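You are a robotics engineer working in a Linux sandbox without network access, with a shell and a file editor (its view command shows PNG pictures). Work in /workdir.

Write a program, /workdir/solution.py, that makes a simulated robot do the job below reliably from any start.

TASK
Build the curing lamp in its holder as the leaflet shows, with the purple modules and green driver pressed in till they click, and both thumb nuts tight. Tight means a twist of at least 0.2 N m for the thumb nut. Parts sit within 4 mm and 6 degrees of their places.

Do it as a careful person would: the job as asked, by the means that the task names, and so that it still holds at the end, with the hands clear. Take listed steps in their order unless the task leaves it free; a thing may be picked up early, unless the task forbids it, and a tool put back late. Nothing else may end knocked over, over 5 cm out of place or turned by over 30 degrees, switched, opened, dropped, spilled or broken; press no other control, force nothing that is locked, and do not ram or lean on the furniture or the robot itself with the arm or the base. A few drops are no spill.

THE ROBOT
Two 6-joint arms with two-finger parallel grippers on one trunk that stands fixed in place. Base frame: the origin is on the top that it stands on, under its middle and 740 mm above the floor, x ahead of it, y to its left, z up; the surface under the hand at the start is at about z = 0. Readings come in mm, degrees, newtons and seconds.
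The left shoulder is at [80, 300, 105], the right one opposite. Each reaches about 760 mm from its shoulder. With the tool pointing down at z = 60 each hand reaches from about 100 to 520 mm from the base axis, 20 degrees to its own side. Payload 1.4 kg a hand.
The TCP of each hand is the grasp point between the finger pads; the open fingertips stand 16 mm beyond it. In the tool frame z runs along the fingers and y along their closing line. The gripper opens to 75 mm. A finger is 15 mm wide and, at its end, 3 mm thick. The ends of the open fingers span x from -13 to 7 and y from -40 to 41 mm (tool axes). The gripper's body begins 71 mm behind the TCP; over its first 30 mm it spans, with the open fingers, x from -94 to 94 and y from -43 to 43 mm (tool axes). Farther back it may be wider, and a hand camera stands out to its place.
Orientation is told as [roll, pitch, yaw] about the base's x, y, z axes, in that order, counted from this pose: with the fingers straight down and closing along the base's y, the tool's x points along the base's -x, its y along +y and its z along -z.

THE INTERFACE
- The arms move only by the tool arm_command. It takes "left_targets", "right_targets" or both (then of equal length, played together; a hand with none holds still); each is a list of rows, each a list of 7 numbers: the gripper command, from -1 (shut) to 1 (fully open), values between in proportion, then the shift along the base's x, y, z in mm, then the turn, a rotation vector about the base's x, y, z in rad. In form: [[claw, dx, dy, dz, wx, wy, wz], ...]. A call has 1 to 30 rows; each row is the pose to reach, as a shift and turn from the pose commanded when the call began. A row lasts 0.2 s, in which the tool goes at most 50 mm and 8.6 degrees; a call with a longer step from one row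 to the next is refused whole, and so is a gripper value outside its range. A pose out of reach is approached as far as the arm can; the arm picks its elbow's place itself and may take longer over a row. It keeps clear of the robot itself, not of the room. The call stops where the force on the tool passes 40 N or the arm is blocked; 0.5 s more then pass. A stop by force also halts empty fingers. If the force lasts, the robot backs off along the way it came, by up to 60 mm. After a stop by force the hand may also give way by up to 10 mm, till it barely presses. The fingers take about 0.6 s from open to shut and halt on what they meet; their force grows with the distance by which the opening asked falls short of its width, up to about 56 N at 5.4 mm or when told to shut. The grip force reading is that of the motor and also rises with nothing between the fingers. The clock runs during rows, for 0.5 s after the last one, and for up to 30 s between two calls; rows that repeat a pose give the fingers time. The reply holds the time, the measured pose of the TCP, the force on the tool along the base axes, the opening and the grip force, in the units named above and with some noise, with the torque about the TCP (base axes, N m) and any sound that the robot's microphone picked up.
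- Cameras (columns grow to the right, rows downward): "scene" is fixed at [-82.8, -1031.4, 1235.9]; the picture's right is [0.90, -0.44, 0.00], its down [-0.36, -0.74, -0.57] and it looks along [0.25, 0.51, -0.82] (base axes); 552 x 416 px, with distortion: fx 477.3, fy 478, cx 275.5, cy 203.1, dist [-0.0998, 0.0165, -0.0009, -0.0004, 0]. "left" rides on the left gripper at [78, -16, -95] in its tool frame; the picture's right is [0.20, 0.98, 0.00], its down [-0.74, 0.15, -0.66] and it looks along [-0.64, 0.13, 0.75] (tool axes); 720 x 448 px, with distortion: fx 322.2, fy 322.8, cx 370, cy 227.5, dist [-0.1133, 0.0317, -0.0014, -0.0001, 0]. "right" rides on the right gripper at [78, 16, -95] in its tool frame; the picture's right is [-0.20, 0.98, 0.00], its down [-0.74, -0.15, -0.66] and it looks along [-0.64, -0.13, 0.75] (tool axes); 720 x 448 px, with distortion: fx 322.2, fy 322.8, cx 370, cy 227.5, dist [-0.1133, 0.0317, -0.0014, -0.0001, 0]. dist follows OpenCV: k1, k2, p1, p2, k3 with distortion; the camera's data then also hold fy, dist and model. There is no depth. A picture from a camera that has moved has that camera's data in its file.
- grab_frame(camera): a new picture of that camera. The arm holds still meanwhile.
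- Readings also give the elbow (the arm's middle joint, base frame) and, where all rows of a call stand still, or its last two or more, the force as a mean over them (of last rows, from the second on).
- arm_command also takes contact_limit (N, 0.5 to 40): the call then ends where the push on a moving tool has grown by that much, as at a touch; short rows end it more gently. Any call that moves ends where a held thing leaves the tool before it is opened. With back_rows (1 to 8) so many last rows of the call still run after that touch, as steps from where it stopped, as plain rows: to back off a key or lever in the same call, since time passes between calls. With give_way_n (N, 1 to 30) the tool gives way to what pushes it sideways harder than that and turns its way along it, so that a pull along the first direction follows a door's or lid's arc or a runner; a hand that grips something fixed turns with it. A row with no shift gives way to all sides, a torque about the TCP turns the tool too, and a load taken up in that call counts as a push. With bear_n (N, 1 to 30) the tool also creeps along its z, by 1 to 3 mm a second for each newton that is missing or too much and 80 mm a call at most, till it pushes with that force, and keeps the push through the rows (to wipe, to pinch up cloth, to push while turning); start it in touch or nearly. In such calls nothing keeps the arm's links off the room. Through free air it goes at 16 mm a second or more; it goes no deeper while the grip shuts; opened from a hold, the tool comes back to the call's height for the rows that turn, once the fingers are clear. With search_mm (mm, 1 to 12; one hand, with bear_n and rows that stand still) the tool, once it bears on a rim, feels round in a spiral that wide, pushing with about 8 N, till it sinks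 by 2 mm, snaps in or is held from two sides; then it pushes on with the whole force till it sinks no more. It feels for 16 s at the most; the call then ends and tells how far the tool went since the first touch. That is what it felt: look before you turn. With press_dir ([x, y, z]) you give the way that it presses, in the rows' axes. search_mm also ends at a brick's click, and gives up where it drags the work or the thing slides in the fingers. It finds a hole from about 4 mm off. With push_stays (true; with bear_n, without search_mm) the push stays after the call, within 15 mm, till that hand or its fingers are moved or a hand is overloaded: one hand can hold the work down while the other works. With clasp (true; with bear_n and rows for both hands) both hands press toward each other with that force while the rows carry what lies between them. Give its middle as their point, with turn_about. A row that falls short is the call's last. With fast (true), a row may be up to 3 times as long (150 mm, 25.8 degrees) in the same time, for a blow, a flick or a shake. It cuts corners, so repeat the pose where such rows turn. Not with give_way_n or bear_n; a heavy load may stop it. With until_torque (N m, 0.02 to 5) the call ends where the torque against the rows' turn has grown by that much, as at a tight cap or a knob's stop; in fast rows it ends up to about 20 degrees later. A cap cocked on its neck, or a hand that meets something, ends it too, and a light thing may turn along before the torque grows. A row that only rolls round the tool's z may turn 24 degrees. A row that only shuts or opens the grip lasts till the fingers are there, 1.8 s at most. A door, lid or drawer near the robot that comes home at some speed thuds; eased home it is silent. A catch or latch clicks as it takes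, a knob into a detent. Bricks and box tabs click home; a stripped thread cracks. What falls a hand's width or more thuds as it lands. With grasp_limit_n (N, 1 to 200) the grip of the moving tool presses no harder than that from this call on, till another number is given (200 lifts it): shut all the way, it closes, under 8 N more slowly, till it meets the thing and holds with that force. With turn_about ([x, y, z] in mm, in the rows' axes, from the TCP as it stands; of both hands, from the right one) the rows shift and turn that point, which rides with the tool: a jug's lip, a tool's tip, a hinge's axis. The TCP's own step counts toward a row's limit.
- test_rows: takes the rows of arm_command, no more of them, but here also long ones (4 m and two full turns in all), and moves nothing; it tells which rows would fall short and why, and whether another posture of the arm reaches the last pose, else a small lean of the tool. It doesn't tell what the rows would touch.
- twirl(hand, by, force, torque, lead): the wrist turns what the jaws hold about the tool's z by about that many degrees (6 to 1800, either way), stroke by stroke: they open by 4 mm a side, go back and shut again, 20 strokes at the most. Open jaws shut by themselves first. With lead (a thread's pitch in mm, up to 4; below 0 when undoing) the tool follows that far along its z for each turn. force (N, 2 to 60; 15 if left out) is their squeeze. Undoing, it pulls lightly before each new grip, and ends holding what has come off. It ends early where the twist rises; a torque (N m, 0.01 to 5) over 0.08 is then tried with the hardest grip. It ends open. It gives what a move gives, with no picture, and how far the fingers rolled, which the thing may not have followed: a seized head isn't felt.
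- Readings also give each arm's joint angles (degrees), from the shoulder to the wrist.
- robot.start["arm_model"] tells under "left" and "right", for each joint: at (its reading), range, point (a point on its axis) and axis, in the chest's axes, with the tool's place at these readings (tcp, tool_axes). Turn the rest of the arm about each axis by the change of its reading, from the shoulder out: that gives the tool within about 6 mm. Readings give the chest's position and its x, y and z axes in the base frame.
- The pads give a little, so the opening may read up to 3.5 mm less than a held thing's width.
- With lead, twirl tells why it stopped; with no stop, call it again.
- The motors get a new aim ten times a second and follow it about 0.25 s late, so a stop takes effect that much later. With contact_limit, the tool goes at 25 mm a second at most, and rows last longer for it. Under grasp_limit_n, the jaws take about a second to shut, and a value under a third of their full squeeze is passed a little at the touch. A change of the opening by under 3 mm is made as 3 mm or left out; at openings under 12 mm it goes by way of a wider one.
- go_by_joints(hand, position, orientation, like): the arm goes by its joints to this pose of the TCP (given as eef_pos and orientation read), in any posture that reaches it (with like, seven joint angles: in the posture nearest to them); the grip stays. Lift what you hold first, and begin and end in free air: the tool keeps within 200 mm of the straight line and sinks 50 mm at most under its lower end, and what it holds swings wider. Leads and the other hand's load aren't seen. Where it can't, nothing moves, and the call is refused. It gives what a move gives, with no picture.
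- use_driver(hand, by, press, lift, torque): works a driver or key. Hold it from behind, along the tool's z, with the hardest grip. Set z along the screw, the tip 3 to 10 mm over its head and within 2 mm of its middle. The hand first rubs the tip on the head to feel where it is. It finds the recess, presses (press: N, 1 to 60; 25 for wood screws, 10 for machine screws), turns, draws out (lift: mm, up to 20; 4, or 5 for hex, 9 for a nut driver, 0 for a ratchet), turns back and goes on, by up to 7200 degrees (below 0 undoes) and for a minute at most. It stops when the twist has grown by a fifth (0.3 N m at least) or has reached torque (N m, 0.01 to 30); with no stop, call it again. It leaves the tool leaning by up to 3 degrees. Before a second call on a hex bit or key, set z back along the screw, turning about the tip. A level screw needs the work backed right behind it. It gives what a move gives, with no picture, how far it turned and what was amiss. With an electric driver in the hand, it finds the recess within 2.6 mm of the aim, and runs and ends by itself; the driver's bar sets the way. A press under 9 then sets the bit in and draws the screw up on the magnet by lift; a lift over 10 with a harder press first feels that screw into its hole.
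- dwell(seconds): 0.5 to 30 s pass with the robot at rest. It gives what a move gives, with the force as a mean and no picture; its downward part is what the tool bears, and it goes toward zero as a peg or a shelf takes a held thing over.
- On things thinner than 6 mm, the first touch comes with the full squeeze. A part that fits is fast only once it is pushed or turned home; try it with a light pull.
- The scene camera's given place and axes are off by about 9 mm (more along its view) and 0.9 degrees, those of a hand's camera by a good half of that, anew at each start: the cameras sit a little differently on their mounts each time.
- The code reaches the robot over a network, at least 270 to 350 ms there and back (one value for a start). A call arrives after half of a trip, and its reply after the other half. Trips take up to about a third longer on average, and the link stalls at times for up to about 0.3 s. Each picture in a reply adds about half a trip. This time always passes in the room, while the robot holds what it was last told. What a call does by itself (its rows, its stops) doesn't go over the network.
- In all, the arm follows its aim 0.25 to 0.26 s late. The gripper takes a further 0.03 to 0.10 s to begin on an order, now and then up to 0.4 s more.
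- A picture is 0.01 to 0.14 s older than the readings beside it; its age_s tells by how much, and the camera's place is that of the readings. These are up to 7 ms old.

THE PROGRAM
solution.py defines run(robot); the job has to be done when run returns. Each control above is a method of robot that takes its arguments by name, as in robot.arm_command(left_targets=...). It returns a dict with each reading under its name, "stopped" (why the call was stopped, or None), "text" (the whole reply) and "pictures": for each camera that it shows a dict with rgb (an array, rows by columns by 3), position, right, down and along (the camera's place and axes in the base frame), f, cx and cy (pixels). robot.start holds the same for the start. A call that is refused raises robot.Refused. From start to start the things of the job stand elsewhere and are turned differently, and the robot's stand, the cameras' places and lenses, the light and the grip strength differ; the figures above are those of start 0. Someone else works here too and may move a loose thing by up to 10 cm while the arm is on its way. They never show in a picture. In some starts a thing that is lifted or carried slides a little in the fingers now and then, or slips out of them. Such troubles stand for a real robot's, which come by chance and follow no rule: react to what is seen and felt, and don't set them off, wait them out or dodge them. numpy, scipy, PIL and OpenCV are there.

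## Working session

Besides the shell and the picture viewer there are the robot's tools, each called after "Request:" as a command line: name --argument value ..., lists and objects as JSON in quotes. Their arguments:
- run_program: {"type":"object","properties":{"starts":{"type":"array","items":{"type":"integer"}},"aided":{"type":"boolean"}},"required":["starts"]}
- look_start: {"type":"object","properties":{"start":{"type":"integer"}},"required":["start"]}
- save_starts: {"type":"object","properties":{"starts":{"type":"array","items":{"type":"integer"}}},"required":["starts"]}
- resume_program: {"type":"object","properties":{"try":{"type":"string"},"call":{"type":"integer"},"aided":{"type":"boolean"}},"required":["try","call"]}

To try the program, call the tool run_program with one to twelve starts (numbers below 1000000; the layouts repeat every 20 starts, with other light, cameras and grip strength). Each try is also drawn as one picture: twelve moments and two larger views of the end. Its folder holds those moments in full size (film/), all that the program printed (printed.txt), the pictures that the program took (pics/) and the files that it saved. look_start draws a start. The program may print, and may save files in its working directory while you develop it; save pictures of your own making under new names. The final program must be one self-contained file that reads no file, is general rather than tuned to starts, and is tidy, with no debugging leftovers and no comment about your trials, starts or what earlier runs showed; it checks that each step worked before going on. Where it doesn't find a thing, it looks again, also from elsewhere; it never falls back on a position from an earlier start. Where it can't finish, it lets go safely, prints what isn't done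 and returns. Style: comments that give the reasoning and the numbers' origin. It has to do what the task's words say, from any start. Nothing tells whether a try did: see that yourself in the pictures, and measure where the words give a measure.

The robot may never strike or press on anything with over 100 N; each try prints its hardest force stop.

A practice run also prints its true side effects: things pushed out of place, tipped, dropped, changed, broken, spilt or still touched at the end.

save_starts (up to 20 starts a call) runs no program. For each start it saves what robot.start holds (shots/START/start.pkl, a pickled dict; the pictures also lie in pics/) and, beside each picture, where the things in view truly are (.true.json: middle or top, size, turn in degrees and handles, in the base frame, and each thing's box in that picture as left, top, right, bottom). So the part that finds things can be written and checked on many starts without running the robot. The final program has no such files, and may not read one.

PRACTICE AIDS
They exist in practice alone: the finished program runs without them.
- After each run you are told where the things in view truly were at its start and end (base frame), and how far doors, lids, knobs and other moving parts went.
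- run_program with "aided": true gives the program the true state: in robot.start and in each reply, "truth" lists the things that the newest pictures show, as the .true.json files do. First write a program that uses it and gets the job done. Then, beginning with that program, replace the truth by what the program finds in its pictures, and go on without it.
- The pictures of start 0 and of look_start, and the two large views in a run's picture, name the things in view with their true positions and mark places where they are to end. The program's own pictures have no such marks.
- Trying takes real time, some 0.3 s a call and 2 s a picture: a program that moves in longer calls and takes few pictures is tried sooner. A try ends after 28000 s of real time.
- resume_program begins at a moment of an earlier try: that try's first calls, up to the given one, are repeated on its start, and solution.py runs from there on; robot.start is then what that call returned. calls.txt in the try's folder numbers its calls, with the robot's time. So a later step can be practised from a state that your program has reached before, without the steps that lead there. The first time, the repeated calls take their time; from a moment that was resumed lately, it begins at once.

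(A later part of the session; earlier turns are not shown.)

```bash
cd /workdir && cat src/d_picture.py src/e_arm.py
```

```text
# ---------------------------------------------------------------------------
# Pictures, and fitting a shape to one
# ---------------------------------------------------------------------------

def sample(image, pixels, method=cv2.INTER_LINEAR):
    return cv2.remap(image, pixels.astype(np.float32), None, method, borderMode=cv2.BORDER_REPLICATE)


def weigh(step, colour):
    return np.where(colour.any(axis=-1), dot(step, colour), np.sqrt((step ** 2).mean(axis=-1)))


def lattice(spans, pitches):
    """All points of a grid round zero."""
    lines = [pitch * np.arange(-round(span / pitch), round(span / pitch) + 1) for span, pitch in zip(spans, pitches)]
    return np.stack(np.meshgrid(*lines), axis=-1).reshape(-1, len(lines))


class Picture:
    """A picture with its lens. Points are given in the camera's own frame."""

    def __init__(self, data):
        self.rgb = data['rgb'].astype(np.float32)
        # Differences of logarithms hold in any brightness and colour cast; 10 levels calm the grain.
        self.tone = np.log(cv2.GaussianBlur(self.rgb, (0, 0), 0.8) + 10)
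        self.size = np.array(self.rgb.shape[1::-1])
        self.focal = np.array([data['f'], data.get('fy', data['f'])])
        self.centre = np.array([data['cx'], data['cy']])
        self.lens = data.get('dist', np.zeros(5))
        axes = np.array([data['right'], data['down'], data['along']]).T
        self.told = frame(data['position'], Rotation.from_matrix(axes).as_matrix())

    def bend(self, flat):
        k1, k2, p1, p2, k3 = self.lens
        x, y = flat[..., 0], flat[..., 1]
        r2 = np.minimum(x * x + y * y, 3.0)  # the polynomial only holds inside the picture
        gain = 1 + r2 * (k1 + r2 * (k2 + r2 * k3))
        return np.stack([x * gain + 2 * p1 * x * y + p2 * (r2 + 2 * x * x),
                         y * gain + 2 * p2 * x * y + p1 * (r2 + 2 * y * y)], axis=-1)

    def pixels(self, points):
        flat = np.clip(points[..., :2] / np.maximum(points[..., 2:], 1e-3), -9, 9)
        return self.bend(flat) * self.focal + self.centre

    def rays(self, pixels):
        bent = (np.asarray(pixels, float) - self.centre) / self.focal
        flat = bent.copy()
        for _ in range(10):
            flat += bent - self.bend(flat)
        return np.concatenate([flat, np.ones_like(flat[..., :1])], axis=-1)

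    def inside(self, pixels, border=4):
        return np.all((pixels > border) & (pixels < self.size - 1 - border), axis=-1)

    def outline(self, shape, pose, covers):
        """The shape's samples that this picture should show, with pixels and normals.

        covers lists (shape, pose) of what may stand in the way, in the camera's frame too.
        """
        place, tangent, out, colour = shape.seen_from(inverse(pose)[:3, 3])
        points = apply(pose, place)
        pixels = self.pixels(points)
        keep = self.inside(pixels) & (points[:, 2] > 15)
        for cover, where in covers:
            back = inverse(where)
            keep[keep] = ~cover.blocks(back[:3, 3], apply(back, points[keep]), margin=1.0)
        place, tangent, out, colour, pixels = (a[keep] for a in (place, tangent, out, colour, pixels))
        along = unit(self.pixels(apply(pose, place + 0.1 * tangent)) - pixels)
        normal = along[:, ::-1] * [-1, 1]
        normal *= np.sign(dot(normal, self.pixels(apply(pose, place + 0.1 * out)) - pixels))[:, None]
        return place, pixels, normal, colour

    def find_edges(self, pixels, normal, colour, reach):
        """Offset along each normal of the best step of the right colour, and its height."""
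        pitch = 0.5
        offsets = np.arange(-reach - 1.5, reach + 1.6, pitch)
        spots = (pixels[:, None, None] + offsets[:, None, None] * normal[:, None, None]
                 + np.array([-1.5, 0, 1.5])[:, None] * (normal[:, ::-1] * [-1, 1])[:, None, None])
        profile = sample(self.rgb, spots.reshape(len(pixels), -1, 2), cv2.INTER_CUBIC)
        profile = profile.reshape(len(pixels), -1, 3, 3).mean(axis=2)
        rise, offsets = weigh(profile[:, 4:] - profile[:, :-4], colour[:, None]), offsets[2:-2]
        peak = (rise[:, 1:-1] >= rise[:, :-2]) & (rise[:, 1:-1] > rise[:, 2:]) & (rise[:, 1:-1] > 0)
        # The root keeps a strong edge far off from outbidding a fair one close by.
        merit = peak * np.sqrt(np.abs(rise[:, 1:-1])) * np.exp(-0.5 * (offsets[1:-1] / reach) ** 2)
        row, best = np.arange(len(pixels)), merit.argmax(axis=1) + 1
        before, height, after = rise[row, best - 1], rise[row, best], rise[row, best + 1]
        fine = np.clip(0.5 * (before - after) / (before - 2 * height + after - 1e-9), -0.5, 0.5)
        return offsets[best] + pitch * fine, np.where(peak.any(axis=1), height, 0)

    def slide(self, shape, pose, covers, shifts, gap):
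        """Tries the shape at each shift; returns the best contrast across its edges and that pose."""
        place, pixels, normal, colour = self.outline(shape, pose, covers)
        some = np.arange(len(place))
        if np.linalg.matrix_rank(shifts) == 1:  # edges that run along the shifts tell nothing
            some = some[np.abs(dot(normal, unit(self.pixels(apply(pose, place) + unit(shifts[0])) - pixels))) > 0.6]
        if len(some) < 6:
            return -1.0, pose
        some = some[np.linspace(0, len(some) - 1, min(len(some), 90)).astype(int)]
        pixels = self.pixels(apply(pose, place[some]) + shifts[:, None])
        step = sample(self.tone, pixels + gap * normal[some]) - sample(self.tone, pixels - gap * normal[some])
        contrast = np.tanh(weigh(step, colour[some]) / 0.3).mean(axis=1)  # no single edge may outbid the rest
        return contrast.max(), shifted(pose, shifts[contrast.argmax()])


class Fit:
    """A shape's pose in a picture's camera frame, from its edges and what was expected.

    spread gives the standard deviations of the expectation (mm and degrees, in
    the shape's axes). The result holds the pose, the information that the
    edges alone gave (with the step to their own optimum weighted by it), and
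    the share of the expected edges that were there.
    """

    MIN_STEP = 4.0  # grey levels; the grain of the cameras stays below this
    NOISE = 1.5     # px a sample; far above its scatter, as neighbours err alike

    def __init__(self, picture, shape, expected, spread, covers=(), reach=6, start=None):
        self.pose = expected if start is None else start
        self.information, self.pull = np.zeros((6, 6)), np.zeros(6)
        self.share, self.count = 0.0, 0
        prior = np.diag(1 / np.asarray(spread, float) ** 2)
        for span in [r for r in (20, 14, 9, 6, 4, 3) if r <= reach] + [2, 2]:
            place, pixels, normal, colour = picture.outline(shape, self.pose, covers)
            if len(place) < 8:
                self.share, self.count = 0.0, 0
                return
            offset, height = picture.find_edges(pixels, normal, colour, span)
            trust = np.clip(height / self.MIN_STEP - 1, 0, 2) / 2
            goal = pixels + offset[:, None] * normal
            slope = np.stack([dot(picture.pixels(apply(self.pose @ nudge(step), place)) - pixels, normal) / 0.01
                              for step in 0.01 * np.eye(6)], axis=1)
            for scale in (span, span / 2, span / 4, span / 4):
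                miss = dot(goal - picture.pixels(apply(self.pose, place)), normal)
                weight = trust / (1 + (miss / scale) ** 2) ** 2 / self.NOISE ** 2
                self.information = slope.T @ (slope * weight[:, None])
                self.pull = slope.T @ (weight * miss)
                step = np.linalg.solve(self.information + prior,
                                       self.pull - prior @ step_of(inverse(expected) @ self.pose))
                self.pose = self.pose @ nudge(step)
                self.pull -= self.information @ step
        self.found = (trust > 0) & (np.abs(miss) < 1.0)
        self.place, self.goal, self.normal, self.miss, self.trust = place, goal, normal, miss, trust
        self.count = int(self.found.sum())
        self.share = self.count / len(place)


# ---------------------------------------------------------------------------
# The arms
# ---------------------------------------------------------------------------

DOWN = np.diag([-1.0, 1.0, -1.0])  # tool axes with the fingers straight down


class Relief:
    """The height at which a hand may pass each place: over a level, and over the points of taller things."""

    CELL, MARGIN = 5.0, 16.0  # mm; the arm sags and trails by up to 10

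    def __init__(self, level, points=np.zeros((0, 3))):
        heights = np.full((400, 400), float(level))
        np.maximum.at(heights, self.cells(points), points[:, 2])
        self.heights = cv2.dilate(heights, np.ones((11, 11))) + self.MARGIN

    def cells(self, points):
        return tuple(np.clip(points[:, :2] / self.CELL + 200, 0, 399).astype(int).T)

    def lack(self, points):
        """How far the points have to rise."""
        return (self.heights[self.cells(points)] - points[:, 2]).max()


HIGH = Relief(STUD_TOP + 12)  # clears the whole lamp, wherever it stands


class Linkage:
    """An arm's kinematics in closed form: a swivel, three parallel joints and two that cross."""

    STRAIGHT = np.array([0, 0, 90, 90, 90, 0.0])  # upper arm upright, forearm level, tool down
    AXES = (Z, Y, Y, Y, -X, -Z)

    def __init__(self, model, chest):
        real = [i for i, axis in enumerate(model['axis']) if np.any(axis)]
        now, self.limits, points, axes = (np.array(model[key], float)[real] for key in ('at', 'range', 'point', 'axis'))
        pose, places = frame(chest), []
        for angle, point, axis in zip(self.STRAIGHT - now, points, axes):
            places.append(apply(pose, point))
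            pose = pose @ frame(point, turn(unit(axis) * angle * DEG)) @ frame(-point)
        self.foot = places[0]
        wrist = at(places[5][0], self.foot[1], places[4][2])
        self.links = np.diff([0 * Z] + places[:4] + [wrist, wrist], axis=0)
        self.links[1:, 1] = 0
        self.tool = frame(apply(pose, model['tcp']) - wrist, DOWN)

    def frames(self, joints, base=np.eye(4)):
        """The frames of the six joints and, last, of the tool."""
        chain = [base]
        for link, axis, angle in zip(self.links, self.AXES, joints - self.STRAIGHT):
            chain.append(chain[-1] @ frame(link, turn(axis * angle * DEG)))
        return chain[1:] + [chain[-1] @ self.tool]

    def pose(self, joints):
        return self.frames(joints)[-1]

    def torques(self, joints, force):
        """What each joint must give, in N m, for the tool to push with a force."""
        *links, tool = self.frames(joints)
        return np.array([np.cross(link[:3, :3] @ axis, tool[:3, 3] - link[:3, 3]) @ force
                         for link, axis in zip(links, self.AXES)]) / 1000

    def solve(self, pose):
        """Joint angles for a tool pose; NaN where the arm is too short."""
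        wrist = pose @ inverse(self.tool)
        x, y, z = wrist[:3, 3] - self.foot
        swivel = np.arctan2(y, x)
        rest = turn(-swivel * Z) @ wrist[:3, :3]
        pitch = np.arctan2(rest[0, 2], rest[2, 2])
        # In the arm's plane a point is x - iz, so that a joint multiplies by exp(i angle).
        shoulder, upper, fore, last = self.links[1:5, 0] - 1j * self.links[1:5, 2]
        span = np.hypot(x, y) - 1j * z - shoulder - last * np.exp(1j * pitch)
        cosine = (abs(span) ** 2 - abs(upper) ** 2 - abs(fore) ** 2) / (2 * abs(upper * fore))
        if abs(cosine) > 1:
            return np.full(6, np.nan)
        elbow = np.arccos(cosine) - np.angle(fore / upper)
        lift = np.angle(span / (upper + fore * np.exp(1j * elbow)))
        return self.STRAIGHT + np.array([swivel, lift, elbow, pitch - lift - elbow, np.arcsin(np.clip(rest[1, 2], -1, 1)),
                                         -np.arctan2(rest[1, 0], rest[1, 1])]) / DEG

    def room(self, joints):
        """Degrees to the nearest joint limit."""
        return np.nan_to_num(np.minimum(joints - self.limits[:, 0], self.limits[:, 1] - joints), nan=-99).min()
```

```bash
cd /workdir && cat src/e_arm2.py src/f_view.py src/g_plan.py
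```

```text
class Arm:
    """An arm's readings and its moves. Poses are true ones, as far as it is calibrated."""

    # Play between motor and link in degrees, each way. Gravity takes it up in the level joints.
    PLAY = np.array([0.13, 0, 0, 0, 0.07, 0.04])
    # Degrees by which friction makes each joint trail its command, and their change with each metre of reach.
    LAG, LAG_BY_REACH = np.array([0.24, 0.14, 0.5, 0.22, 0.4, 0.3]), np.array([0, 0.88, -0.7, 0, 0, 0])
    # Turns of the joints that add up to a descent of some 10 mm, and in which none stands still.
    APPROACH = np.array([0.7, 0.7, 1, -1.5, 0.9, 0.9])
    # The joints are springs; N m a degree, from how far they stay behind in a push.
    STIFFNESS = np.array([1.4, 1.4, 1.4, 0.17, 0.17, 0.17])
    ROW_MM, ROW_DEG = 40, 7  # inside the limits of a row, 50 mm and 8.6 degrees

    def __init__(self, link, side):
        self.link, self.side = link, side
        start = link.reply
        self.linkage = Linkage(start['arm_model'][side], np.array(start['chest position']))
        # Where the joints are, where they are wanted, and what the motors were told to that end.
        self.joints = self.aim = self.command = self.linkage.solve(self.told())
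        self.errors = np.zeros(18)  # of the arm's foot (6), the joints (6) and the camera's mount (6)
        self.seat = inverse(self.told()) @ Picture(start['pictures'][side]).told
        self.opening = self['grip_width']
        self.load, self.width = None, 0.0  # the part in the hand, and the opening at which it was taken
        self.heading = np.zeros(6)         # the way each joint last turned, from -1 to 1
        self.astray = self.parked = False

    def __getitem__(self, reading):
        return self.link.reply[f'{self.side}_{reading}']

    def told(self):
        return frame(self['eef_pos'], Rotation.from_euler('xyz', self['orientation'], degrees=True).as_matrix() @ DOWN)

    def read(self):
        motors = self.linkage.solve(self.told())
        if not np.isnan(motors).any():
            self.joints = np.clip(self.joints, motors - self.PLAY, motors + self.PLAY)

    def base(self):
        return frame(self.linkage.foot) @ nudge(self.errors[:6]) @ frame(-self.linkage.foot)

    def mount(self):
        """The camera in the tool's frame."""
        return self.seat @ nudge(self.errors[12:])

    def frames(self, joints):
        return self.linkage.frames(joints + self.errors[6:12], self.base())

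    def pose(self, joints=None):
        return self.frames(self.joints if joints is None else joints)[-1]

    def solve(self, pose):
        return self.linkage.solve(inverse(self.base()) @ pose) - self.errors[6:12]

    def give(self, joints, force=0 * Z):
        """Degrees by which the joints yield when the tool pushes with a force and bears its load."""
        return self.linkage.torques(joints, force + Z * (self.load.kind.weight if self.load else 0)) / self.STIFFNESS

    def send(self, postures, forces=0 * Z, **options):
        """Plays one row for each posture. Returns whether all of them were played out."""
        forces = np.broadcast_to(forces, (len(postures), 3))
        commands = [joints + self.give(joints, force) for joints, force in zip(postures, forces)]
        claw = min(self.opening / 37.5 - 1, 1)
        for first in range(0, len(commands), 30):
            begin, batch = self.linkage.pose(self.command), commands[first:first + 30]
            rows = [[claw, *(pose[:3, 3] - begin[:3, 3]), *turn_vector(pose[:3, :3] @ begin[:3, :3].T)]
                    for pose in map(self.linkage.pose, batch)]
            reply = self.link.call('arm_command', **{f'{self.side}_targets': np.round(rows, 5).tolist()}, **options)
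            if reply['stopped'] or 'out of reach' in reply['text']:
                self.aim, self.command, self.astray = self.joints, self.joints, True
                return False
            self.command = batch[-1]
        self.aim = postures[-1]
        return True

    def follow(self, *legs, pace=1.0, **options):
        """Goes along legs of closely spaced postures, easing into and out of each."""
        postures = [self.aim]
        for leg in legs:
            path = np.vstack([postures[-1], leg])
            poses = [self.linkage.pose(joints) for joints in path]
            steps = np.array([step_of(inverse(a) @ b) for a, b in zip(poses, poses[1:])])
            rows = np.maximum(np.linalg.norm(steps[:, :3], axis=1) / self.ROW_MM,
                              np.linalg.norm(steps[:, 3:], axis=1) / self.ROW_DEG) / pace
            marks = np.r_[0, np.cumsum(rows + 1e-9)]
            speed = np.r_[0.5, np.ones(int(marks[-1])), 0.5]
            spots = np.cumsum(speed) / speed.sum() * marks[-1]
            postures += list(np.array([np.interp(spots, marks, column) for column in path.T]).T)
        return self.send(np.array(postures[1:]), **options)

    def line(self, pose):
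        """Postures along the straight way from the command to a pose."""
        begin = self.pose(self.aim)
        step = step_of(inverse(begin) @ pose)
        count = 2 + int(max(np.linalg.norm(step[:3]) / 10, np.linalg.norm(step[3:]) / 2))
        return np.array([self.nearest(begin @ nudge(step * share)) for share in np.linspace(0, 1, count)[1:]])

    def nearest(self, pose):
        """The posture for a pose. Where the wrist can't keep its attitude so far out, the tool leans outward."""
        outward = unit((pose[:3, 3] - self.linkage.foot) * [1, 1, 0])
        low, high = self.linkage.limits.T
        for lean in np.arange(0, 60, 0.5):
            joints = self.solve(frame(pose[:3, 3], turn(np.cross(outward, Z) * lean * DEG) @ pose[:3, :3]))
            if joints[3] < high[3] - 2 and joints[2] > low[2] + 10:
                return np.clip(joints, low + 1.5, high - 1.5)
        return self.aim

    def go(self, pose, pace=1.0, **options):
        return self.follow(self.line(pose), pace=pace, **options)

    def crossing(self, begin, end):
        """Tool poses from one posture to another: on the straight line, but round the arm's own foot."""
        foot = self.linkage.foot
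        first, last = (self.pose(joints)[:3, 3] - foot for joints in (begin, end))
        least = min(200, np.linalg.norm(first[:2]), np.linalg.norm(last[:2]))
        for share in np.linspace(0, 1, 40):
            place, pose = first + share * (last - first), self.pose(begin + share * (end - begin))
            place[:2] *= max(1, least / np.linalg.norm(place[:2]))
            yield frame(foot + place, turn(Z * (bearing(place) - bearing(pose[:3, 3] - foot)) * DEG) @ pose[:3, :3])

    def travel(self, pose, relief):
        """Goes up, over and down to a pose, no higher than the relief asks: what slips out won't fall far."""
        self.astray = self.parked = False
        poses = list(self.crossing(self.aim, self.nearest(pose)))
        points = np.r_[hand_shape(round(self['grip_width'])).points[::4],
                       apply(self.load.grip, self.load.shape.points) if self.load else [16 * Z]]
        places = np.array([pose[:3, 3] for pose in poses])
        heights = places[:, 2] + [max(0, relief.lack(apply(pose, points))) for pose in poses]
        heights = (heights - np.linalg.norm(places[:, None, :2] - places[:, :2], axis=-1)).max(axis=1)  # slopes of 45 degrees
        up, down = ([shifted(poses[i], rise * Z) for rise in np.arange(0, heights[i] - places[i, 2], 10)] for i in (0, -1))
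        over = [shifted(pose, rise * Z) for pose, rise in zip(poses, heights - places[:, 2])]
        legs = (up + over[:1], over, over[-1:] + down[::-1])
        return self.follow(*[np.array([self.nearest(pose) for pose in leg]) for leg in legs if len(leg) > 1],
                           pace=0.7 if self.load else 1.0)

    def lag(self):
        return self.LAG + self.LAG_BY_REACH * np.linalg.norm((self.pose()[:3, 3] - self.linkage.foot)[:2]) / 1000

    def settle(self, pose):
        """Brings the tool onto a pose close by, in free air. Each joint comes from one side, so its lag is known."""
        want, self.heading = self.nearest(pose), np.sign(self.APPROACH)
        lead = self.lag() * self.heading
        start = want - self.APPROACH - lead
        for _ in range(2):
            there = np.linspace(self.aim, start, 2 + int(np.abs(start - self.aim).max() / 2))[1:]
            down = want + lead - np.outer(np.r_[np.linspace(1, 0, 7), 0], self.APPROACH)
            if not self.send(np.vstack([there, start, down])):
                return
            self.aim = want
            if np.linalg.norm((self.pose() - self.pose(want))[:3, 3]) < 2.5:
                return
            say('OFFSET', (self.pose() - self.pose(want))[:3, 3], self.joints - want, self['contact_force'])  #DBG
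            # More than friction explains: the command lay elsewhere than was thought, as it does after a stop.
            self.command = self.command + np.clip(self.joints - want, -2, 2)

    def creep(self, poses, forces=0 * Z):
        """Plays small steps on from a settled pose, each joint led by its lag."""
        want, led = np.array([self.nearest(pose) for pose in poses]), []
        for joints, step in zip(want, np.diff(np.r_[[self.aim], want], axis=0)):
            self.heading = np.clip(self.heading + step / 0.15, -1, 1)
            led.append(joints + self.lag() * self.heading)
        if self.send(led, forces):
            self.aim = want[-1]

    def vantage(self, azimuth, radius, height, lean, toward=None):
        """A tool pose in polar terms round the swivel. The camera looks outward, or toward a place."""
        place = self.linkage.foot * [1, 1, 0] + turn(Z * azimuth * DEG) @ at(radius, 0, height)
        aside = 0 if toward is None else np.clip(wrap(bearing(toward - place) - azimuth), -105, 105)
        return hand_at(place, azimuth + aside, lean)

    def park(self):
        if not self.parked:
            self.parked = self.travel(self.vantage(55 * np.sign(self.linkage.foot[1]), 235, 215, 15), HIGH)

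    def holds(self):
        return self.load is not None and self['grip_width'] > self.width - 4

    def grip(self, opening, **options):
        self.opening = opening
        return self.send(np.array([self.aim] * 2), **options)


class Link:
    """The robot, with its latest reply."""

    def __init__(self, robot):
        self.robot, self.reply, self.snaps = robot, robot.start, 0
        self.arms = [Arm(self, side) for side in ('right', 'left')]

    def call(self, control, **arguments):
        self.reply = getattr(self.robot, control)(**arguments)
        self.snaps += 'snap' in self.reply['text']
        for arm in self.arms:
            arm.read()
        return self.reply


def hand_at(place, yaw=0.0, lean=0.0):
    """Tool pose: the camera's side faces away from the yaw, and the fingertips lean toward it."""
    return frame(place, turn(Z * yaw * DEG) @ turn(-Y * lean * DEG) @ DOWN)


# ---------------------------------------------------------------------------
# Views from the hand cameras, and the calibration that they give
# ---------------------------------------------------------------------------

LAMP, BASE, HOLDER, CAMERA = lamp_shape(holder=True), lamp_shape(holder=False), holder_shape(), camera_shape()


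class View:
    """A picture and the arm's state when it was taken."""

    PITCH = 1.5                               # mm a cell in maps of the table
    BENCH = ((20, 560), (-900, 800))          # x and y of all that the hands can reach

    def __init__(self, arm, data):
        self.arm, self.picture = arm, Picture(data)
        self.joints, self.opening = arm.joints, round(arm['grip_width'], 1)
        self.held = [(arm.load.shape, arm.load.grip)] if arm.load else []

    def camera(self):
        return self.arm.pose(self.joints) @ self.arm.mount()

    def hand_covers(self):
        tool = inverse(self.arm.mount())
        return [(hand_shape(self.opening), tool)] + [(shape, tool @ grip) for shape, grip in self.held]

    def covers(self, things):
        back = inverse(self.camera())
        return self.hand_covers() + [(thing.shape, back @ thing.pose) for thing in things]

    @cached_property
    def clear(self):
        """Pixels that the hand and its load leave free."""
        columns, rows = self.picture.size
        rays = self.picture.rays(np.stack(np.meshgrid(np.arange(2, columns, 4), np.arange(2, rows, 4)), axis=-1))
        hidden = np.zeros(rays.shape[:2], bool)
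        for shape, pose in self.hand_covers():
            back = inverse(pose)
            hidden |= shape.blocks(back[:3, 3], apply(back, 300 * rays.reshape(-1, 3)), margin=1.5).reshape(hidden.shape)
        return cv2.resize((~hidden).astype(np.float32), (columns, rows), interpolation=cv2.INTER_NEAREST)

    def from_above(self, image, height):
        """The image laid onto a level plane: the map, which of its cells were seen, and their places."""
        x, y = np.meshgrid(*(np.arange(*ends, self.PITCH) for ends in self.BENCH))
        places = np.stack([x, y, np.full(x.shape, height)], axis=-1)
        points = apply(inverse(self.camera()), places)
        pixels = self.picture.pixels(points)
        seen = self.picture.inside(pixels) & (points[..., 2] > 15) & (sample(self.clear, pixels) > 0.5)
        left, top, width, depth = cv2.boundingRect(seen.astype(np.uint8))
        window = np.s_[top:top + depth + 1, left:left + width + 1]
        return sample(image, pixels[window]), seen[window], places[window]


def mean_over(values, seen, region):
    """Mean of the seen cells in a region round each cell, and the share of it that was seen."""
    region = region.astype(np.float32) / region.sum()
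    share = cv2.filter2D(seen.astype(np.float32), -1, region, borderType=cv2.BORDER_CONSTANT)
    return cv2.filter2D(values * seen, -1, region, borderType=cv2.BORDER_CONSTANT) / (share + 1e-4), share


def ring(inner, outer):
    offsets = View.PITCH * np.arange(-int(outer / View.PITCH), int(outer / View.PITCH) + 1)
    radius = np.hypot(*np.meshgrid(offsets, offsets))
    return (radius >= inner) & (radius <= outer)


def peaks(score, least, apart, most):
    """Indices of the highest cells, at least so many mm apart."""
    size = 2 * int(apart / View.PITCH) + 1
    cells = np.argwhere((score > least) & (score == cv2.dilate(score, np.ones((size, size)))))
    return [tuple(cell) for cell in cells[np.argsort(-score[tuple(cells.T)])][:most]]


def find_fingers(view):
    """The tool's frame as the camera sees it, which tells how the camera sits on the hand."""
    shape, pose = finger_shape(view.opening), inverse(view.arm.seat)
    for spans, pitches, gap in (((16, 16, 24), (1.5, 1.5, 4), 5), ((2, 2, 5), (0.5, 0.5, 1), 2.5)):
        pose = view.picture.slide(shape, pose, [], lattice(spans, pitches), gap)[1]
    return Fit(view.picture, shape, inverse(view.arm.seat), Calibration.MOUNT, start=pose)


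def find_lamp(view):
    """The empty base, by the row of three black rings on its bright top. Needs no calibration."""
    tone, seen, places = view.from_above(view.picture.tone.mean(axis=2), DECK + 2)
    (inside, _), (band, share), (outside, _) = (mean_over(tone, seen, ring(*radii))
                                                for radii in ((0, 10), (12.5, 16), (19, 23)))
    score = (np.minimum(inside, outside) - band) * (share > 0.8)
    rings = [places[cell] for cell in peaks(score, 0.3, 15, 12)]
    camera, fits = view.camera(), []
    for first, middle, last in permutations(rings, 3):
        scale = 80 / np.linalg.norm(last - first)
        if 0.8 < scale < 1.25 and np.linalg.norm((first + last) / 2 - middle) < 4:
            # A row that looks too short is farther away than was thought.
            place = camera[:3, 3] + scale * (middle - camera[:3, 3])
            yaw = bearing(last - first) - 90
            pose = start = inverse(camera) @ upright(place, yaw) @ frame(-at(0, MIDDLE, DECK + 2))
            for reach in (4, 9):
                fit = Fit(view.picture, LAMP, pose, (15, 15, 15, 4, 4, 4), view.hand_covers(), reach, start)
                start = fit.pose
            fits.append(fit)
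    return max(fits, key=lambda fit: fit.share, default=None)


class Calibration:
    """Both arms' errors and the lamp's pose, by least squares over all views of the lamp.

    The readings are some degrees off, mostly through constant errors of the
    joints. The lamp is fixed and its shape is known, so it serves as the gauge.
    """

    # Standard deviations, mm and degrees.
    FOOT = (4, 4, 3, 0.8, 0.8, 0.8)
    JOINTS = (2,) * 6
    MOUNT = (6, 6, 6, 0.4, 0.4, 0.4)
    SLACK = np.array([0.15, 0.08, 0.08, 0.1, 0.12, 0.1])  # what differs from one view to the next
    ON_TABLE = (500, 500, 0.1, 0.02, 0.02, 90)

    def __init__(self, arms):
        self.arms, self.lamp = arms, None
        self.fingers, self.sightings = [], []

    def add_lamp(self, view, fit):
        if self.lamp is None:
            pose = view.camera() @ fit.pose
            self.lamp = upright(pose[:3, 3] * [1, 1, 0], yaw_of(pose))
        self.sightings.append((view.arm, view.joints, fit))
        for _ in range(5):
            if self.adjust() < 0.3:
                break

    def add_fingers(self, view, fit):
        self.fingers.append((view.arm, fit))
        for _ in range(3):
            self.adjust()

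    def columns(self, arm):
        return 6 + 18 * self.arms.index(arm) + np.arange(18)

    def weigh(self, arm, joints, fit):
        """A sighting's slopes by the unknowns, its information and its pull."""
        *links, tool = arm.frames(joints)
        camera, back = tool @ arm.mount(), inverse(self.lamp)
        hinges = np.stack([carry(back @ link)[:, 3:] @ axis for link, axis in zip(links, Linkage.AXES)], axis=1)
        slope = np.c_[np.eye(6), -carry(back @ arm.base() @ frame(arm.linkage.foot)), -hinges, -carry(back @ camera)]
        blur = np.linalg.inv(np.eye(6) + fit.information @ (hinges * self.SLACK ** 2) @ hinges.T)
        pull = blur @ (fit.pull - fit.information @ step_of(inverse(camera @ fit.pose) @ self.lamp))
        return slope, blur @ fit.information, pull

    def adjust(self):
        """One Gauss-Newton step; returns its size."""
        lamp = np.eye(4) if self.lamp is None else self.lamp
        level = step_of(inverse(upright(lamp[:3, 3] * [1, 1, 0], yaw_of(lamp))) @ lamp)
        weights = 1 / np.array(self.ON_TABLE + (self.FOOT + self.JOINTS + self.MOUNT) * 2) ** 2
        normal, total = np.diag(weights), -weights * np.concatenate([level] + [arm.errors for arm in self.arms])
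        terms = []
        for arm, fit in self.fingers:
            pull = fit.pull - fit.information @ step_of(inverse(arm.mount() @ fit.pose))
            terms.append((self.columns(arm)[12:], -carry(arm.mount()), fit.information, pull))
        for arm, joints, fit in self.sightings:
            terms.append((np.r_[:6, self.columns(arm)], *self.weigh(arm, joints, fit)))
        for columns, slope, information, pull in terms:
            normal[np.ix_(columns, columns)] += slope.T @ information @ slope
            total[columns] += slope.T @ pull
        step = np.linalg.solve(normal, total)
        for arm in self.arms:
            arm.errors = arm.errors + step[self.columns(arm)]
        if self.lamp is not None:
            self.lamp = self.lamp @ nudge(step[:6])
        return np.abs(step).max()


# ---------------------------------------------------------------------------
# Kinds of part, and the choice of arm and grasp
# ---------------------------------------------------------------------------


class Kind:
    """What the job needs to know of a kind of part.

    size: along x, y and z. colour: weights whose sum is lower on its top than round it.
    tip: height of the fingertips over the foot in a grasp, so that they clear what the
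    part goes into. guide: height over its seat at which that begins to guide it.
    weight: in N, from how far it makes the arm sag. grasps: yaws of the hand to the
    part, none if it is round. squeeze: in N; thin walls get less than the full grip.
    """

    def __init__(self, name, shape, size, colour, tip, guide, weight, grasps=(), squeeze=200):
        self.name, self.shape, self.size, self.colour = name, shape, np.array(size, float), colour
        self.tip, self.guide, self.weight, self.squeeze = tip, guide, weight, squeeze
        self.round, self.grasps = not grasps, grasps or (0,)
        self.turns = range(0, 360, 15 if self.round else 180)  # all look alike


MODULE = Kind('light module', module_shape(), (24, 24, 14), PURPLE, 8, 3.5, 0.1)
DRIVER = Kind('driver', driver_shape(), (44, 26, 36), GREEN, 16, 4.6, 0.6, (0, 90))
REFLECTOR = Kind('reflector', reflector_shape(), (33, 33, 28), BRIGHT, 14, 9.5, 0.2, squeeze=30)
HOUSING = Kind('housing', housing_shape(), (50, 184, 56), DARK, 15, STUD_TOP - DECK, 2.6, (90,))
LENS = Kind('rod lens', lens_shape(), (20, 135, 20), PALE, 4.5, 18.75, 1.0, (90,))
HOOD = Kind('hood', hood_shape(), (50, 184, 24), ORANGE, 7, 19, 0.6, (90,))
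NUT = Kind('thumb nut', nut_shape(), (26, 26, 16), GOLD, 7, 2, 0.3)


# The leaflet's steps: the kind of part and its seat, along the base and up.
STEPS = ([(MODULE, y, DECK) for y in SOCKETS] + [(DRIVER, DRIVER_SOCKET, DECK)]
         + [(REFLECTOR, y, 50.5) for y in SOCKETS]
         + [(HOUSING, MIDDLE, DECK), (LENS, MIDDLE, 82), (HOOD, MIDDLE, 83)]
         + [(NUT, y, STUD_TOP - 0.5) for y in STUDS])


class Thing:
    def __init__(self, shape, pose):
        self.shape, self.pose = shape, pose


class Part(Thing):
    """A part, and how well it was seen. grip is its pose in the tool's frame while it is held."""

    def __init__(self, kind, pose, merit=0.0):
        super().__init__(kind.shape, pose)
        self.kind, self.merit, self.grip = kind, merit, None


class Grasp:
    """The tool's pose in a part's frame. The hand may lean about the closing line, which adds reach."""

    def __init__(self, kind, yaw, lean):
        self.kind, self.lean = kind, lean
        self.width = kind.size[0 if yaw else 1]
        self.opening = min(self.width + 18, 75)
        # The part's axis passes the middle of the pads' share of it, 10 mm from the tips at most.
        pose = hand_at(0 * Z, yaw, lean)
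        pads = apply(pose, (0, 0, 16 - min(kind.size[2] - kind.tip, 20) / 2))
        self.pose = shifted(pose, at(-pads[0], -pads[1], kind.tip - apply(pose, (6.2, 0, 16))[2]))


def clearance(tool, opening, things):
    """Least distance of the hand and its camera from the things, and from the table."""
    hand, back = hand_shape(opening), inverse(tool)
    least = min(20, apply(tool, CAMERA.points)[:, 2].min() - 20)
    tips = apply(tool, hand.points[hand.points[:, 2] > 0])
    for thing in things:
        points = apply(back @ thing.pose, thing.shape.points)
        points = points[(np.abs(points[:, 0]) < 130) & (np.abs(points[:, 1]) < 90)]
        if len(points):
            least = min(least, hand.distance(points).min(), CAMERA.distance(points).min(),
                        thing.shape.distance(apply(inverse(thing.pose), tips)).min())
    return least


def effort(arm, tool, opening, lift, things):
    """A cost for holding a part in this pose: infinite where the hand can't be, high where it is tight."""
    postures = [arm.solve(shifted(tool, height * Z)) for height in (0, lift)]
    room = min(arm.linkage.room(joints) for joints in postures)
    # Nearer than this to the swivel, the hand or its camera would meet the arm's own foot.
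    inner = np.linalg.norm((apply(tool, [(0, 0, 0), (100, 0, -90), (-90, 0, -90)]) - arm.linkage.foot)[:, :2], axis=1)
    if room < 2 or inner.min() < 90:
        return np.inf
    gap = clearance(tool, opening, things)
    if gap < 1.5:
        return np.inf
    return 30 / gap + 10 / room + 200 / (inner.min() - 80) + abs(postures[0][5]) / 100


def easiest(arm, pose, grasp, opening, lift, things):
    """The best of a part's equivalent poses for this grasp, with its cost."""
    poses = [pose @ upright(0 * Z, yaw) for yaw in grasp.kind.turns]
    costs = [effort(arm, turned @ grasp.pose, opening, lift, things) for turned in poses]
    return min(costs), poses[np.argmin(costs)]


class Transfer:
    """One way to take a part from where it stands to a goal."""

    def __init__(self, arm, grasp, part, goal, guide, things):
        self.arm, self.grasp, self.part, self.goal = arm, grasp, part, None
        self.cost, self.origin = easiest(arm, part.pose, grasp, grasp.opening, 15, things)
        if self.cost < np.inf:
            cost, self.goal = easiest(arm, goal, grasp, grasp.width + 10, guide + 6, things)
            self.cost += cost + (grasp.lean / 8) ** 2


def best_transfer(arms, part, goal, guide, things):
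    ways = [Transfer(arm, Grasp(part.kind, yaw, lean), part, goal, guide, things)
            for arm in arms for yaw in part.kind.grasps for lean in range(0, 31, 6)]
    return min(ways, key=lambda way: way.cost)
```

```bash
cd /workdir && cat src/h_find.py && sed -n 1,250p src/i_job.py
```

```text
# ---------------------------------------------------------------------------
# Finding the parts
# ---------------------------------------------------------------------------


SIGHT = 480  # mm; farther off, the small parts are under 20 pixels wide


def patch(kind, yaw):
    """For the map cells round a part: how far each is outside its outline, and on which side of its length."""
    cells = int((np.linalg.norm(kind.size[:2]) / 2 + 8) / View.PITCH)
    offsets = np.stack(np.meshgrid(*[View.PITCH * np.arange(-cells, cells + 1)] * 2), axis=-1) @ turn(Z * yaw * DEG)[:2, :2]
    if kind.round:
        return np.linalg.norm(offsets, axis=-1) - kind.size[0] / 2, offsets[..., 0] > 0
    return (np.abs(offsets) - kind.size[:2] / 2).max(axis=-1), offsets[..., 0] > 0


def unlikeness(view, kind):
    """A picture that is low where the colour is the part's."""
    tone = view.picture.tone
    if kind is not LENS:
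        return tone @ kind.colour.astype(np.float32)
    # The lens is light and faintly blue. Dark things beside a strip mustn't make it count as light.
    light = tone.mean(axis=2)
    return np.minimum(2 * np.abs(tone[..., 2] - tone[..., 0] - 0.15), 0.25) - np.maximum(light, np.median(light[view.clear > 0.5]) - 0.1)


def suggest(view, kind, lamp):
    """Poses at which the picture has a patch of the part's colour and outline."""
    foot = TRAY_FLOOR + (8 if kind is LENS else 0)  # the lens lies in its cradle
    top = foot + kind.size[2] * (1 if kind.round else 0.6)
    tone, seen, places = view.from_above(unlikeness(view, kind), top)
    eye, back = view.camera()[:3, 3], inverse(lamp.pose)
    wanted = seen & (np.linalg.norm(places - eye, axis=-1) < SIGHT)
    wanted[wanted] = ~HOLDER.blocks(apply(back, eye), apply(back, places[wanted]))
    yaws, scores = range(0, 1 if kind.round else 180, 15), []
    for yaw in yaws:
        outside, side = patch(kind, yaw)
        depth = 2.5 if kind is REFLECTOR else 10  # only a reflector's rim is sure to be bright
        core, share = mean_over(tone, seen, (outside <= 0) & (outside > -depth))
        bands = [mean_over(tone, seen, (outside > 2) & (outside < 8) & half)[0] for half in (side, ~side)]
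        scores.append(((np.minimum(*bands) if kind is LENS else np.mean(bands, axis=0)) - core) * (share > 0.7) * wanted)
    best = np.argmax(scores, axis=0)
    return [upright(places[cell] * [1, 1, 0] + foot * Z, yaws[best[cell]])
            for cell in peaks(np.max(scores, axis=0), 0.1, max(15, kind.size[1] / 4), 12 if kind.round else 4)]


def refine(picture, kind, start, spread, covers, slack):
    """Fits a part's edges from a close start. slack: how far a long one may be off lengthwise."""
    fit = Fit(picture, kind.shape, start, spread, covers, 6)
    if kind.size[1] > 100:  # the long edges have outvoted the ends so far
        along = lattice((0, slack, 0), (1, 0.4, 1)) @ fit.pose[:3, :3].T
        fit = Fit(picture, kind.shape, picture.slide(kind.shape, fit.pose, covers, along, 1.5)[1], spread, covers, 3)
    return fit


def fit_standing(view, kind, pose, things, span, twist=0):
    """Fits a part that stands upright within span mm and twist degrees of a pose."""
    camera, covers = view.camera(), view.covers(things)
    pose, pitch = inverse(camera) @ pose, 0 if kind.round else 500 / kind.size[1]  # degrees for 4 mm at its ends
    for span, fineness, twist in ((span, 2, twist), (2, 0.7, pitch / 2)):
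        shifts = lattice((span, span, 0), (fineness,) * 3) @ camera[:3, :3]
        yaws = lattice([twist], [pitch * fineness / 2])[:, 0] if pitch else [0]
        pose = max((view.picture.slide(kind.shape, pose @ upright(0 * Z, yaw), covers, shifts, 1 + fineness) for yaw in yaws),
                   key=lambda tried: tried[0])[1]
    return refine(view.picture, kind, pose, (6, 6, 5, 1, 1, 0.01 if kind.round else 5), covers, 14)


def evidence(fit, picture):
    """The share of edges found, on that one of the part's four sides on which it is least."""
    if not fit.count:
        return 0.0
    along = unit(picture.pixels(apply(fit.pose, fit.place + Y)) - picture.pixels(apply(fit.pose, fit.place)))
    sides = np.round(np.arctan2(dot(fit.normal, along[:, ::-1] * [-1, 1]), dot(fit.normal, along)) / DEG / 90) % 4
    return min(fit.found[sides == side].sum() / ((sides == side).sum() + 1) for side in range(4))


def fit_held(view, part):
    """Fits the part in the hand. Between flat pads it can slide along them and swing about their closing line."""
    tool, covers = inverse(view.arm.mount()), view.hand_covers()[:1]
    shifts, tries = lattice((8, 0, 8), (1, 1, 1)) @ tool[:3, :3].T, []
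    for swing in range(-12, 13, 4):
        swung = tool @ frame(8 * Z, turn(Y * swing * DEG)) @ frame(-8 * Z) @ part.grip
        contrast, pose = view.picture.slide(part.shape, swung, covers, shifts, 2)
        moved = np.linalg.norm(pose[:3, 3] - swung[:3, 3])
        tries.append((contrast - 0.01 * moved - 0.01 * abs(swing), pose))
    across = np.abs(part.grip[1, :3])
    spread = np.r_[2.5 - 2 * across, 0.7 + 2 * across] * [1, 1, 1, 1, 1, 0.01 if part.kind.round else 1]
    kept = Fit(view.picture, part.shape, tool @ part.grip, spread / 2.5, covers, 4)
    slid = refine(view.picture, part.kind, max(tries, key=lambda tried: tried[0])[1], spread, covers, 8)
    return slid if slid.share > kept.share + 0.06 or part.kind.size[1] > 100 else kept


def fit_lamp(view, lamp, things, span):
    """Fits the lamp within span mm of where it is thought to be."""
    camera, covers = view.camera(), view.covers(things)
    expected = inverse(camera) @ lamp.pose
    shifts = lattice((span, span, span / 2), (1, 1, 1.5)) @ camera[:3, :3]
    start = view.picture.slide(lamp.shape, expected, covers, shifts, 1.5)[1]
    return Fit(view.picture, lamp.shape, expected, span * np.array([0.35, 0.35, 0.3, 0.04, 0.04, 0.09]), covers, 4, start)


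def level(pose):
    return upright(pose[:3, 3], yaw_of(pose))


def find_parts(view, kind, lamp):
    """The parts of a kind that stand on the trays or the table."""
    camera, parts = view.camera(), []
    span, twist = (6, 0) if kind.round else (10, 90) if kind is DRIVER else (24, 15)  # how far a patch may be off
    for pose in suggest(view, kind, lamp):
        fit = fit_standing(view, kind, pose, [lamp], span, twist)
        found, sure = camera @ fit.pose, evidence(fit, view.picture)
        note('find', kind.name, fit.share, sure, fit.count, found, np.linalg.norm(fit.pose[:3, 3]))  #DBG
        # Far out stands the leaflet, whose drawings look like the parts.
        least = 0.35 if found[0, 3] < 445 else 0.55
        if fit.share > (0.75 if kind is LENS else 0.6) and sure > least and fit.count > 30 and abs(found[2, 3] - pose[2, 3]) < 12:
            parts.append(Part(kind, level(found), sure - np.linalg.norm(fit.pose[:3, 3]) / 400))
    return parts
# ---------------------------------------------------------------------------
# Bringing a held part home
# ---------------------------------------------------------------------------


class Trouble(Exception):
    """The job can't go on."""


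class Fitting:
    """A held part on its way to a seat. Heights count from the seat; x and y are the anchor's."""

    LIGHT = -2.5 * Z  # N; a push that just overcomes the friction of the joints
    REST = 2.6        # a module waits on its catch at 2 mm, and on the rim of its socket at 3.5

    def __init__(self, arm, anchor, goal):
        self.arm, self.anchor, self.kind = arm, anchor, arm.load.kind
        self.seat = inverse(anchor.pose) @ goal

    def tool(self, height, x=0.0, y=0.0, turned=np.eye(3)):
        part = frame(self.seat[:3, 3] + (x, y, height), turned @ self.seat[:3, :3])
        return self.anchor.pose @ part @ inverse(self.arm.load.grip)

    def offset(self):
        return (inverse(self.anchor.pose) @ self.arm.pose() @ self.arm.load.grip - self.seat)[:3, 3]

    def height(self):
        return self.offset()[2]

    def sink(self, height):
        """Eases the part down and then leans on it. Pushed in free air it would drift aside."""
        poses = [self.tool(h) for h in np.r_[np.linspace(self.height(), height, 6)[1:], height, height]]
        self.arm.creep(poses, np.outer([0, 0, 0, 0, 0.5, 1, 1], self.LIGHT))
        say('sink', round(height, 1), self.offset(), self.arm['contact_force'])  #DBG

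    def search(self):
        """Rubs the part round in a spiral on what holds it up. It trails the command by several mm."""
        height = self.height() - 1
        radii = np.r_[np.linspace(2, 9, 40), 6, 3, 0, 0]
        self.arm.creep([self.tool(height, r * np.cos(0.8 * i), r * np.sin(0.8 * i)) for i, r in enumerate(radii)], self.LIGHT)
        say('SEARCH', self.offset())  #DBG

    def lower(self):
        """Brings the part down in stages, with a search where it is held up. Returns whether it is down."""
        searches = 3
        while self.arm.holds() and not self.arm.astray:
            aim = self.height() - max(6, self.kind.guide / 6)
            aim = aim if aim > self.REST else -1
            self.sink(aim)
            if self.height() < self.REST and aim < 0:
                return True
            if self.height() > aim + 2.5:
                if not searches:
                    break
                searches -= 1
                self.search()
        return False

    def hook(self):
        """The lens has 0.7 mm of room at each end. So one end goes in first and slides up to its wall."""
        def tool(end, depth, y, tilt):
            rise = self.kind.size[1] / 2 * np.sin(tilt * DEG)
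            return self.tool(self.kind.guide - depth + rise, 0, end * y, turn(-X * end * tilt * DEG))

        end = max((-1, 1), key=lambda end: self.arm.linkage.room(self.arm.solve(tool(end, 0, 0, 5))))
        self.arm.settle(tool(end, -3, -3.5, 5))
        self.arm.creep([tool(end, depth, -3.5, 5) for depth in (-1, 1, 3, 5, 6, 6)])
        say('hook in', end, self.offset())  #DBG
        self.arm.creep([tool(end, 6, y, 5) for y in (-2, -0.5, 1, 2.5, 3.5, 3.5)])
        say('hook at wall', self.offset(), self.arm['contact_force'])  #DBG
        self.arm.creep([tool(end, 6, 3.5, tilt) for tilt in np.linspace(5, 0, 8)], 1.0 * end * self.anchor.pose[:3, 1])
        say('hook level', self.offset(), self.arm['contact_force'])  #DBG

    def click(self):
        """Presses till the catch snaps, which takes about 15 N."""
        snaps, posture, push = self.arm.link.snaps, self.arm.joints, 3
        for goal in (12, 16, 19, 22, 26):
            pushes = np.r_[np.linspace(push, goal, 2 + (goal - push) // 3)[1:], goal]
            self.arm.send([posture] * len(pushes), np.outer(pushes, -Z))
            push = goal
            say('press', goal, self.arm.link.snaps > snaps, self.offset(), step_of(inverse(self.arm.pose(posture)) @ self.arm.pose())[3:], self.arm['contact_force'])  #DBG
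            if self.arm.link.snaps > snaps or self.arm.astray:
                break
        if not self.arm.astray:
            self.arm.send([posture] * 5, np.outer(np.linspace(push, 2, 6)[1:], -Z))

    def fast(self):
        """Whether the part stays down in a light pull."""
        height, posture = self.height(), self.arm.joints
        self.arm.send([posture] * 4, np.outer([1, 3, 5, 5], Z))
        rise = self.height() - height
        say('pull', rise, self.arm['contact_force'])  #DBG
        self.arm.send([posture] * 2)
        return self.arm.holds() and rise < 2

    def caught(self):
        """Whether something holds the part from the sides. A free one follows 6 of the 10 mm, a held one 2."""
        height, ends = self.height() - 4, []
        for y in (5, -5, 0):
            self.arm.go(self.tool(height, 0, y), 0.3)
            ends.append(self.offset()[1])
        say('caught', ends[0] - ends[1], self.offset())  #DBG
        return ends[0] - ends[1] < 3.5

    def start_thread(self):
        """Sets a nut onto the chamfer of its stud, and turns it on under a light push."""
        self.sink(-2)
        if not self.caught():
            self.search()
            if not self.caught():
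                return False
        height, path = self.height() - 1, []
        for angle in range(0, 200, 5):
            joints = self.arm.solve(self.tool(height, turned=turn(-Z * angle * DEG)))
            if self.arm.linkage.room(joints) < 2:
                break
            path.append(joints)
        if path:
            self.arm.follow(path, pace=2, forces=self.LIGHT, fast=True)
        say('started', 5 * len(path), self.offset(), self.arm['moment'])  #DBG
        return self.fast()

    def insert(self):
        """Takes the part from just over its guide to its seat. Returns whether it is home."""
        if self.kind is NUT:
            return self.start_thread()
        if self.kind is LENS:
            self.hook()
        snaps, down = self.arm.link.snaps, self.lower()
        if self.kind not in (MODULE, DRIVER):
            return down
        if not self.arm.holds() or self.arm.astray:
            return False
        self.click()
        return self.arm.link.snaps > snaps or self.fast()


# ---------------------------------------------------------------------------
# The job
# ---------------------------------------------------------------------------


class Job:
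    # Where a hand looks from when it seeks something: azimuth, radius, height and lean.
    LOOKOUTS = [(azimuth, radius, height, lean) for radius, height, lean in ((180, 190, 10), (300, 180, 15))
                for azimuth in (0, 35, 70, -35, -70)]

    def __init__(self, robot):
        self.link = Link(robot)
        self.calibration = Calibration(self.link.arms)
        self.arms = []    # those that are calibrated
        self.lamp = None  # the base with all that is mounted on it
        self.loose = []
        self.steps = list(STEPS)

    def look(self, arm):
        return View(arm, self.link.robot.grab_frame(camera=arm.side)['pictures'][arm.side])

    def travel(self, arm, pose):
        for other in self.link.arms:
            if other is not arm:
                other.park()
        if arm.load is None:
            return arm.travel(pose, HIGH)
        # Any part that is still to come may stand anywhere, since someone may have moved it.
        level = TRAY_FLOOR + max([28] + [kind.size[2] for kind, _, _ in self.steps[1:]])
        return arm.travel(pose, Relief(level, apply(self.lamp.pose, self.lamp.shape.points)))

    def look_from(self, arm, *vantage):
        arm.opening = 4  # shut fingers hide least
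        self.travel(arm, arm.vantage(*vantage))
        return self.look(arm)

    # ----- Getting to know the robot and the table -----

    def calibrate(self, arm):
        """Finds the lamp with this arm's camera and views it from all round. Returns the views."""
        calibration, views, vantages = self.calibration, [], self.LOOKOUTS
        if calibration.lamp is not None:
            way = calibration.lamp[:3, 3] - arm.linkage.foot
            radius = np.clip(np.linalg.norm(way) - 180, 180, 380)
            vantages = [(bearing(way) + aside, radius, 190, 10 + (radius - 180) / 15) for aside in (0, 15, -15)]
        for vantage in vantages:
            views.append(self.look_from(arm, *vantage))
            fit = find_lamp(views[-1])
            say('first', arm.side, fit and (round(fit.share, 2), fit.count))  #DBG
            if fit and fit.share > 0.7:
                calibration.add_lamp(views[-1], fit)
                break
        else:
            return []
        # Near and far and to both sides, so that every joint's error shows. x stays short of the leaflet.
        for aside, radius, lean in ((-45, 200, 10), (-30, 440, 20), (30, 440, 20), (45, 200, 10)):
            azimuth = np.clip(bearing(calibration.lamp[:3, 3] - arm.linkage.foot) + aside, -70, 70)
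            view = self.look_from(arm, azimuth, min(radius, 320 / np.cos(azimuth * DEG)), 165, lean, calibration.lamp[:3, 3])
            views.append(view)
            fit = find_lamp(view)
            if not fit or fit.share < 0.7:
                fit = Fit(view.picture, LAMP, inverse(view.camera()) @ calibration.lamp, (9, 9, 9, 2, 2, 2), view.hand_covers(), 14)
            say('cal', round(fit.share, 2), fit.count, step_of(inverse(calibration.lamp) @ view.camera() @ fit.pose))  #DBG
            if fit.share > 0.7 and fit.count > 80:
                calibration.add_lamp(view, fit)
        self.arms.append(arm)
        return views

    def prepare(self):
        right, left = self.link.arms
        for arm in (right, left):
            view = View(arm, self.link.robot.start['pictures'][arm.side])
            self.calibration.add_fingers(view, find_fingers(view))
        views = []
        for arm in (right, left, right):  # an arm that didn't find the lamp may learn of it from the other
            if arm not in self.arms:
                views += self.calibrate(arm)
        if not self.arms:
            raise Trouble('the lamp base was not found')
        self.lamp = Thing(Assembly((BASE, np.eye(4))), self.calibration.lamp)
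        for view in views:
            self.notice(view)

    def known(self, kind):
        return [part for part in self.loose if part.kind is kind]

    def notice(self, view):
        """Enters the parts that a view shows. The best sightings hold, as many as there are parts left."""
        wanted = [step[0] for step in self.steps]
        for kind in dict.fromkeys(wanted):
            kept = []
            for part in sorted(self.known(kind) + find_parts(view, kind, self.lamp), key=lambda part: -part.merit):
                if all(np.linalg.norm((part.pose - other.pose)[:2, 3]) > kind.size[1] + 15 for other in kept):
                    kept.append(part)
            self.loose = [part for part in self.loose if part.kind is not kind] + kept[:wanted.count(kind)]

    def survey(self, kind):
        """Looks over the table till a part of this kind turns up."""
        say('SURVEY', kind.name, stamp())  #DBG
        for radius in sorted({vantage[1] for vantage in self.LOOKOUTS}):
            for arm in sorted(self.arms, key=lambda arm: arm.parked):
                for vantage in sorted(vantage for vantage in self.LOOKOUTS if vantage[1] == radius):
                    self.notice(self.look_from(arm, *vantage))
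                    if self.known(kind):
                        return
        raise Trouble(f'no {kind.name} was found')

    def track_lamp(self, view, span, things=()):
        """The base has a millimetre of play in its holder, and the calibration errs by up to four."""
        fit = fit_lamp(view, self.lamp, things, span)
        say('lamp', round(fit.share, 2), fit.count, step_of(inverse(self.lamp.pose) @ view.camera() @ fit.pose))  #DBG
        if fit.share > 0.5 and fit.count > 30:
            self.lamp.pose = view.camera() @ fit.pose
```

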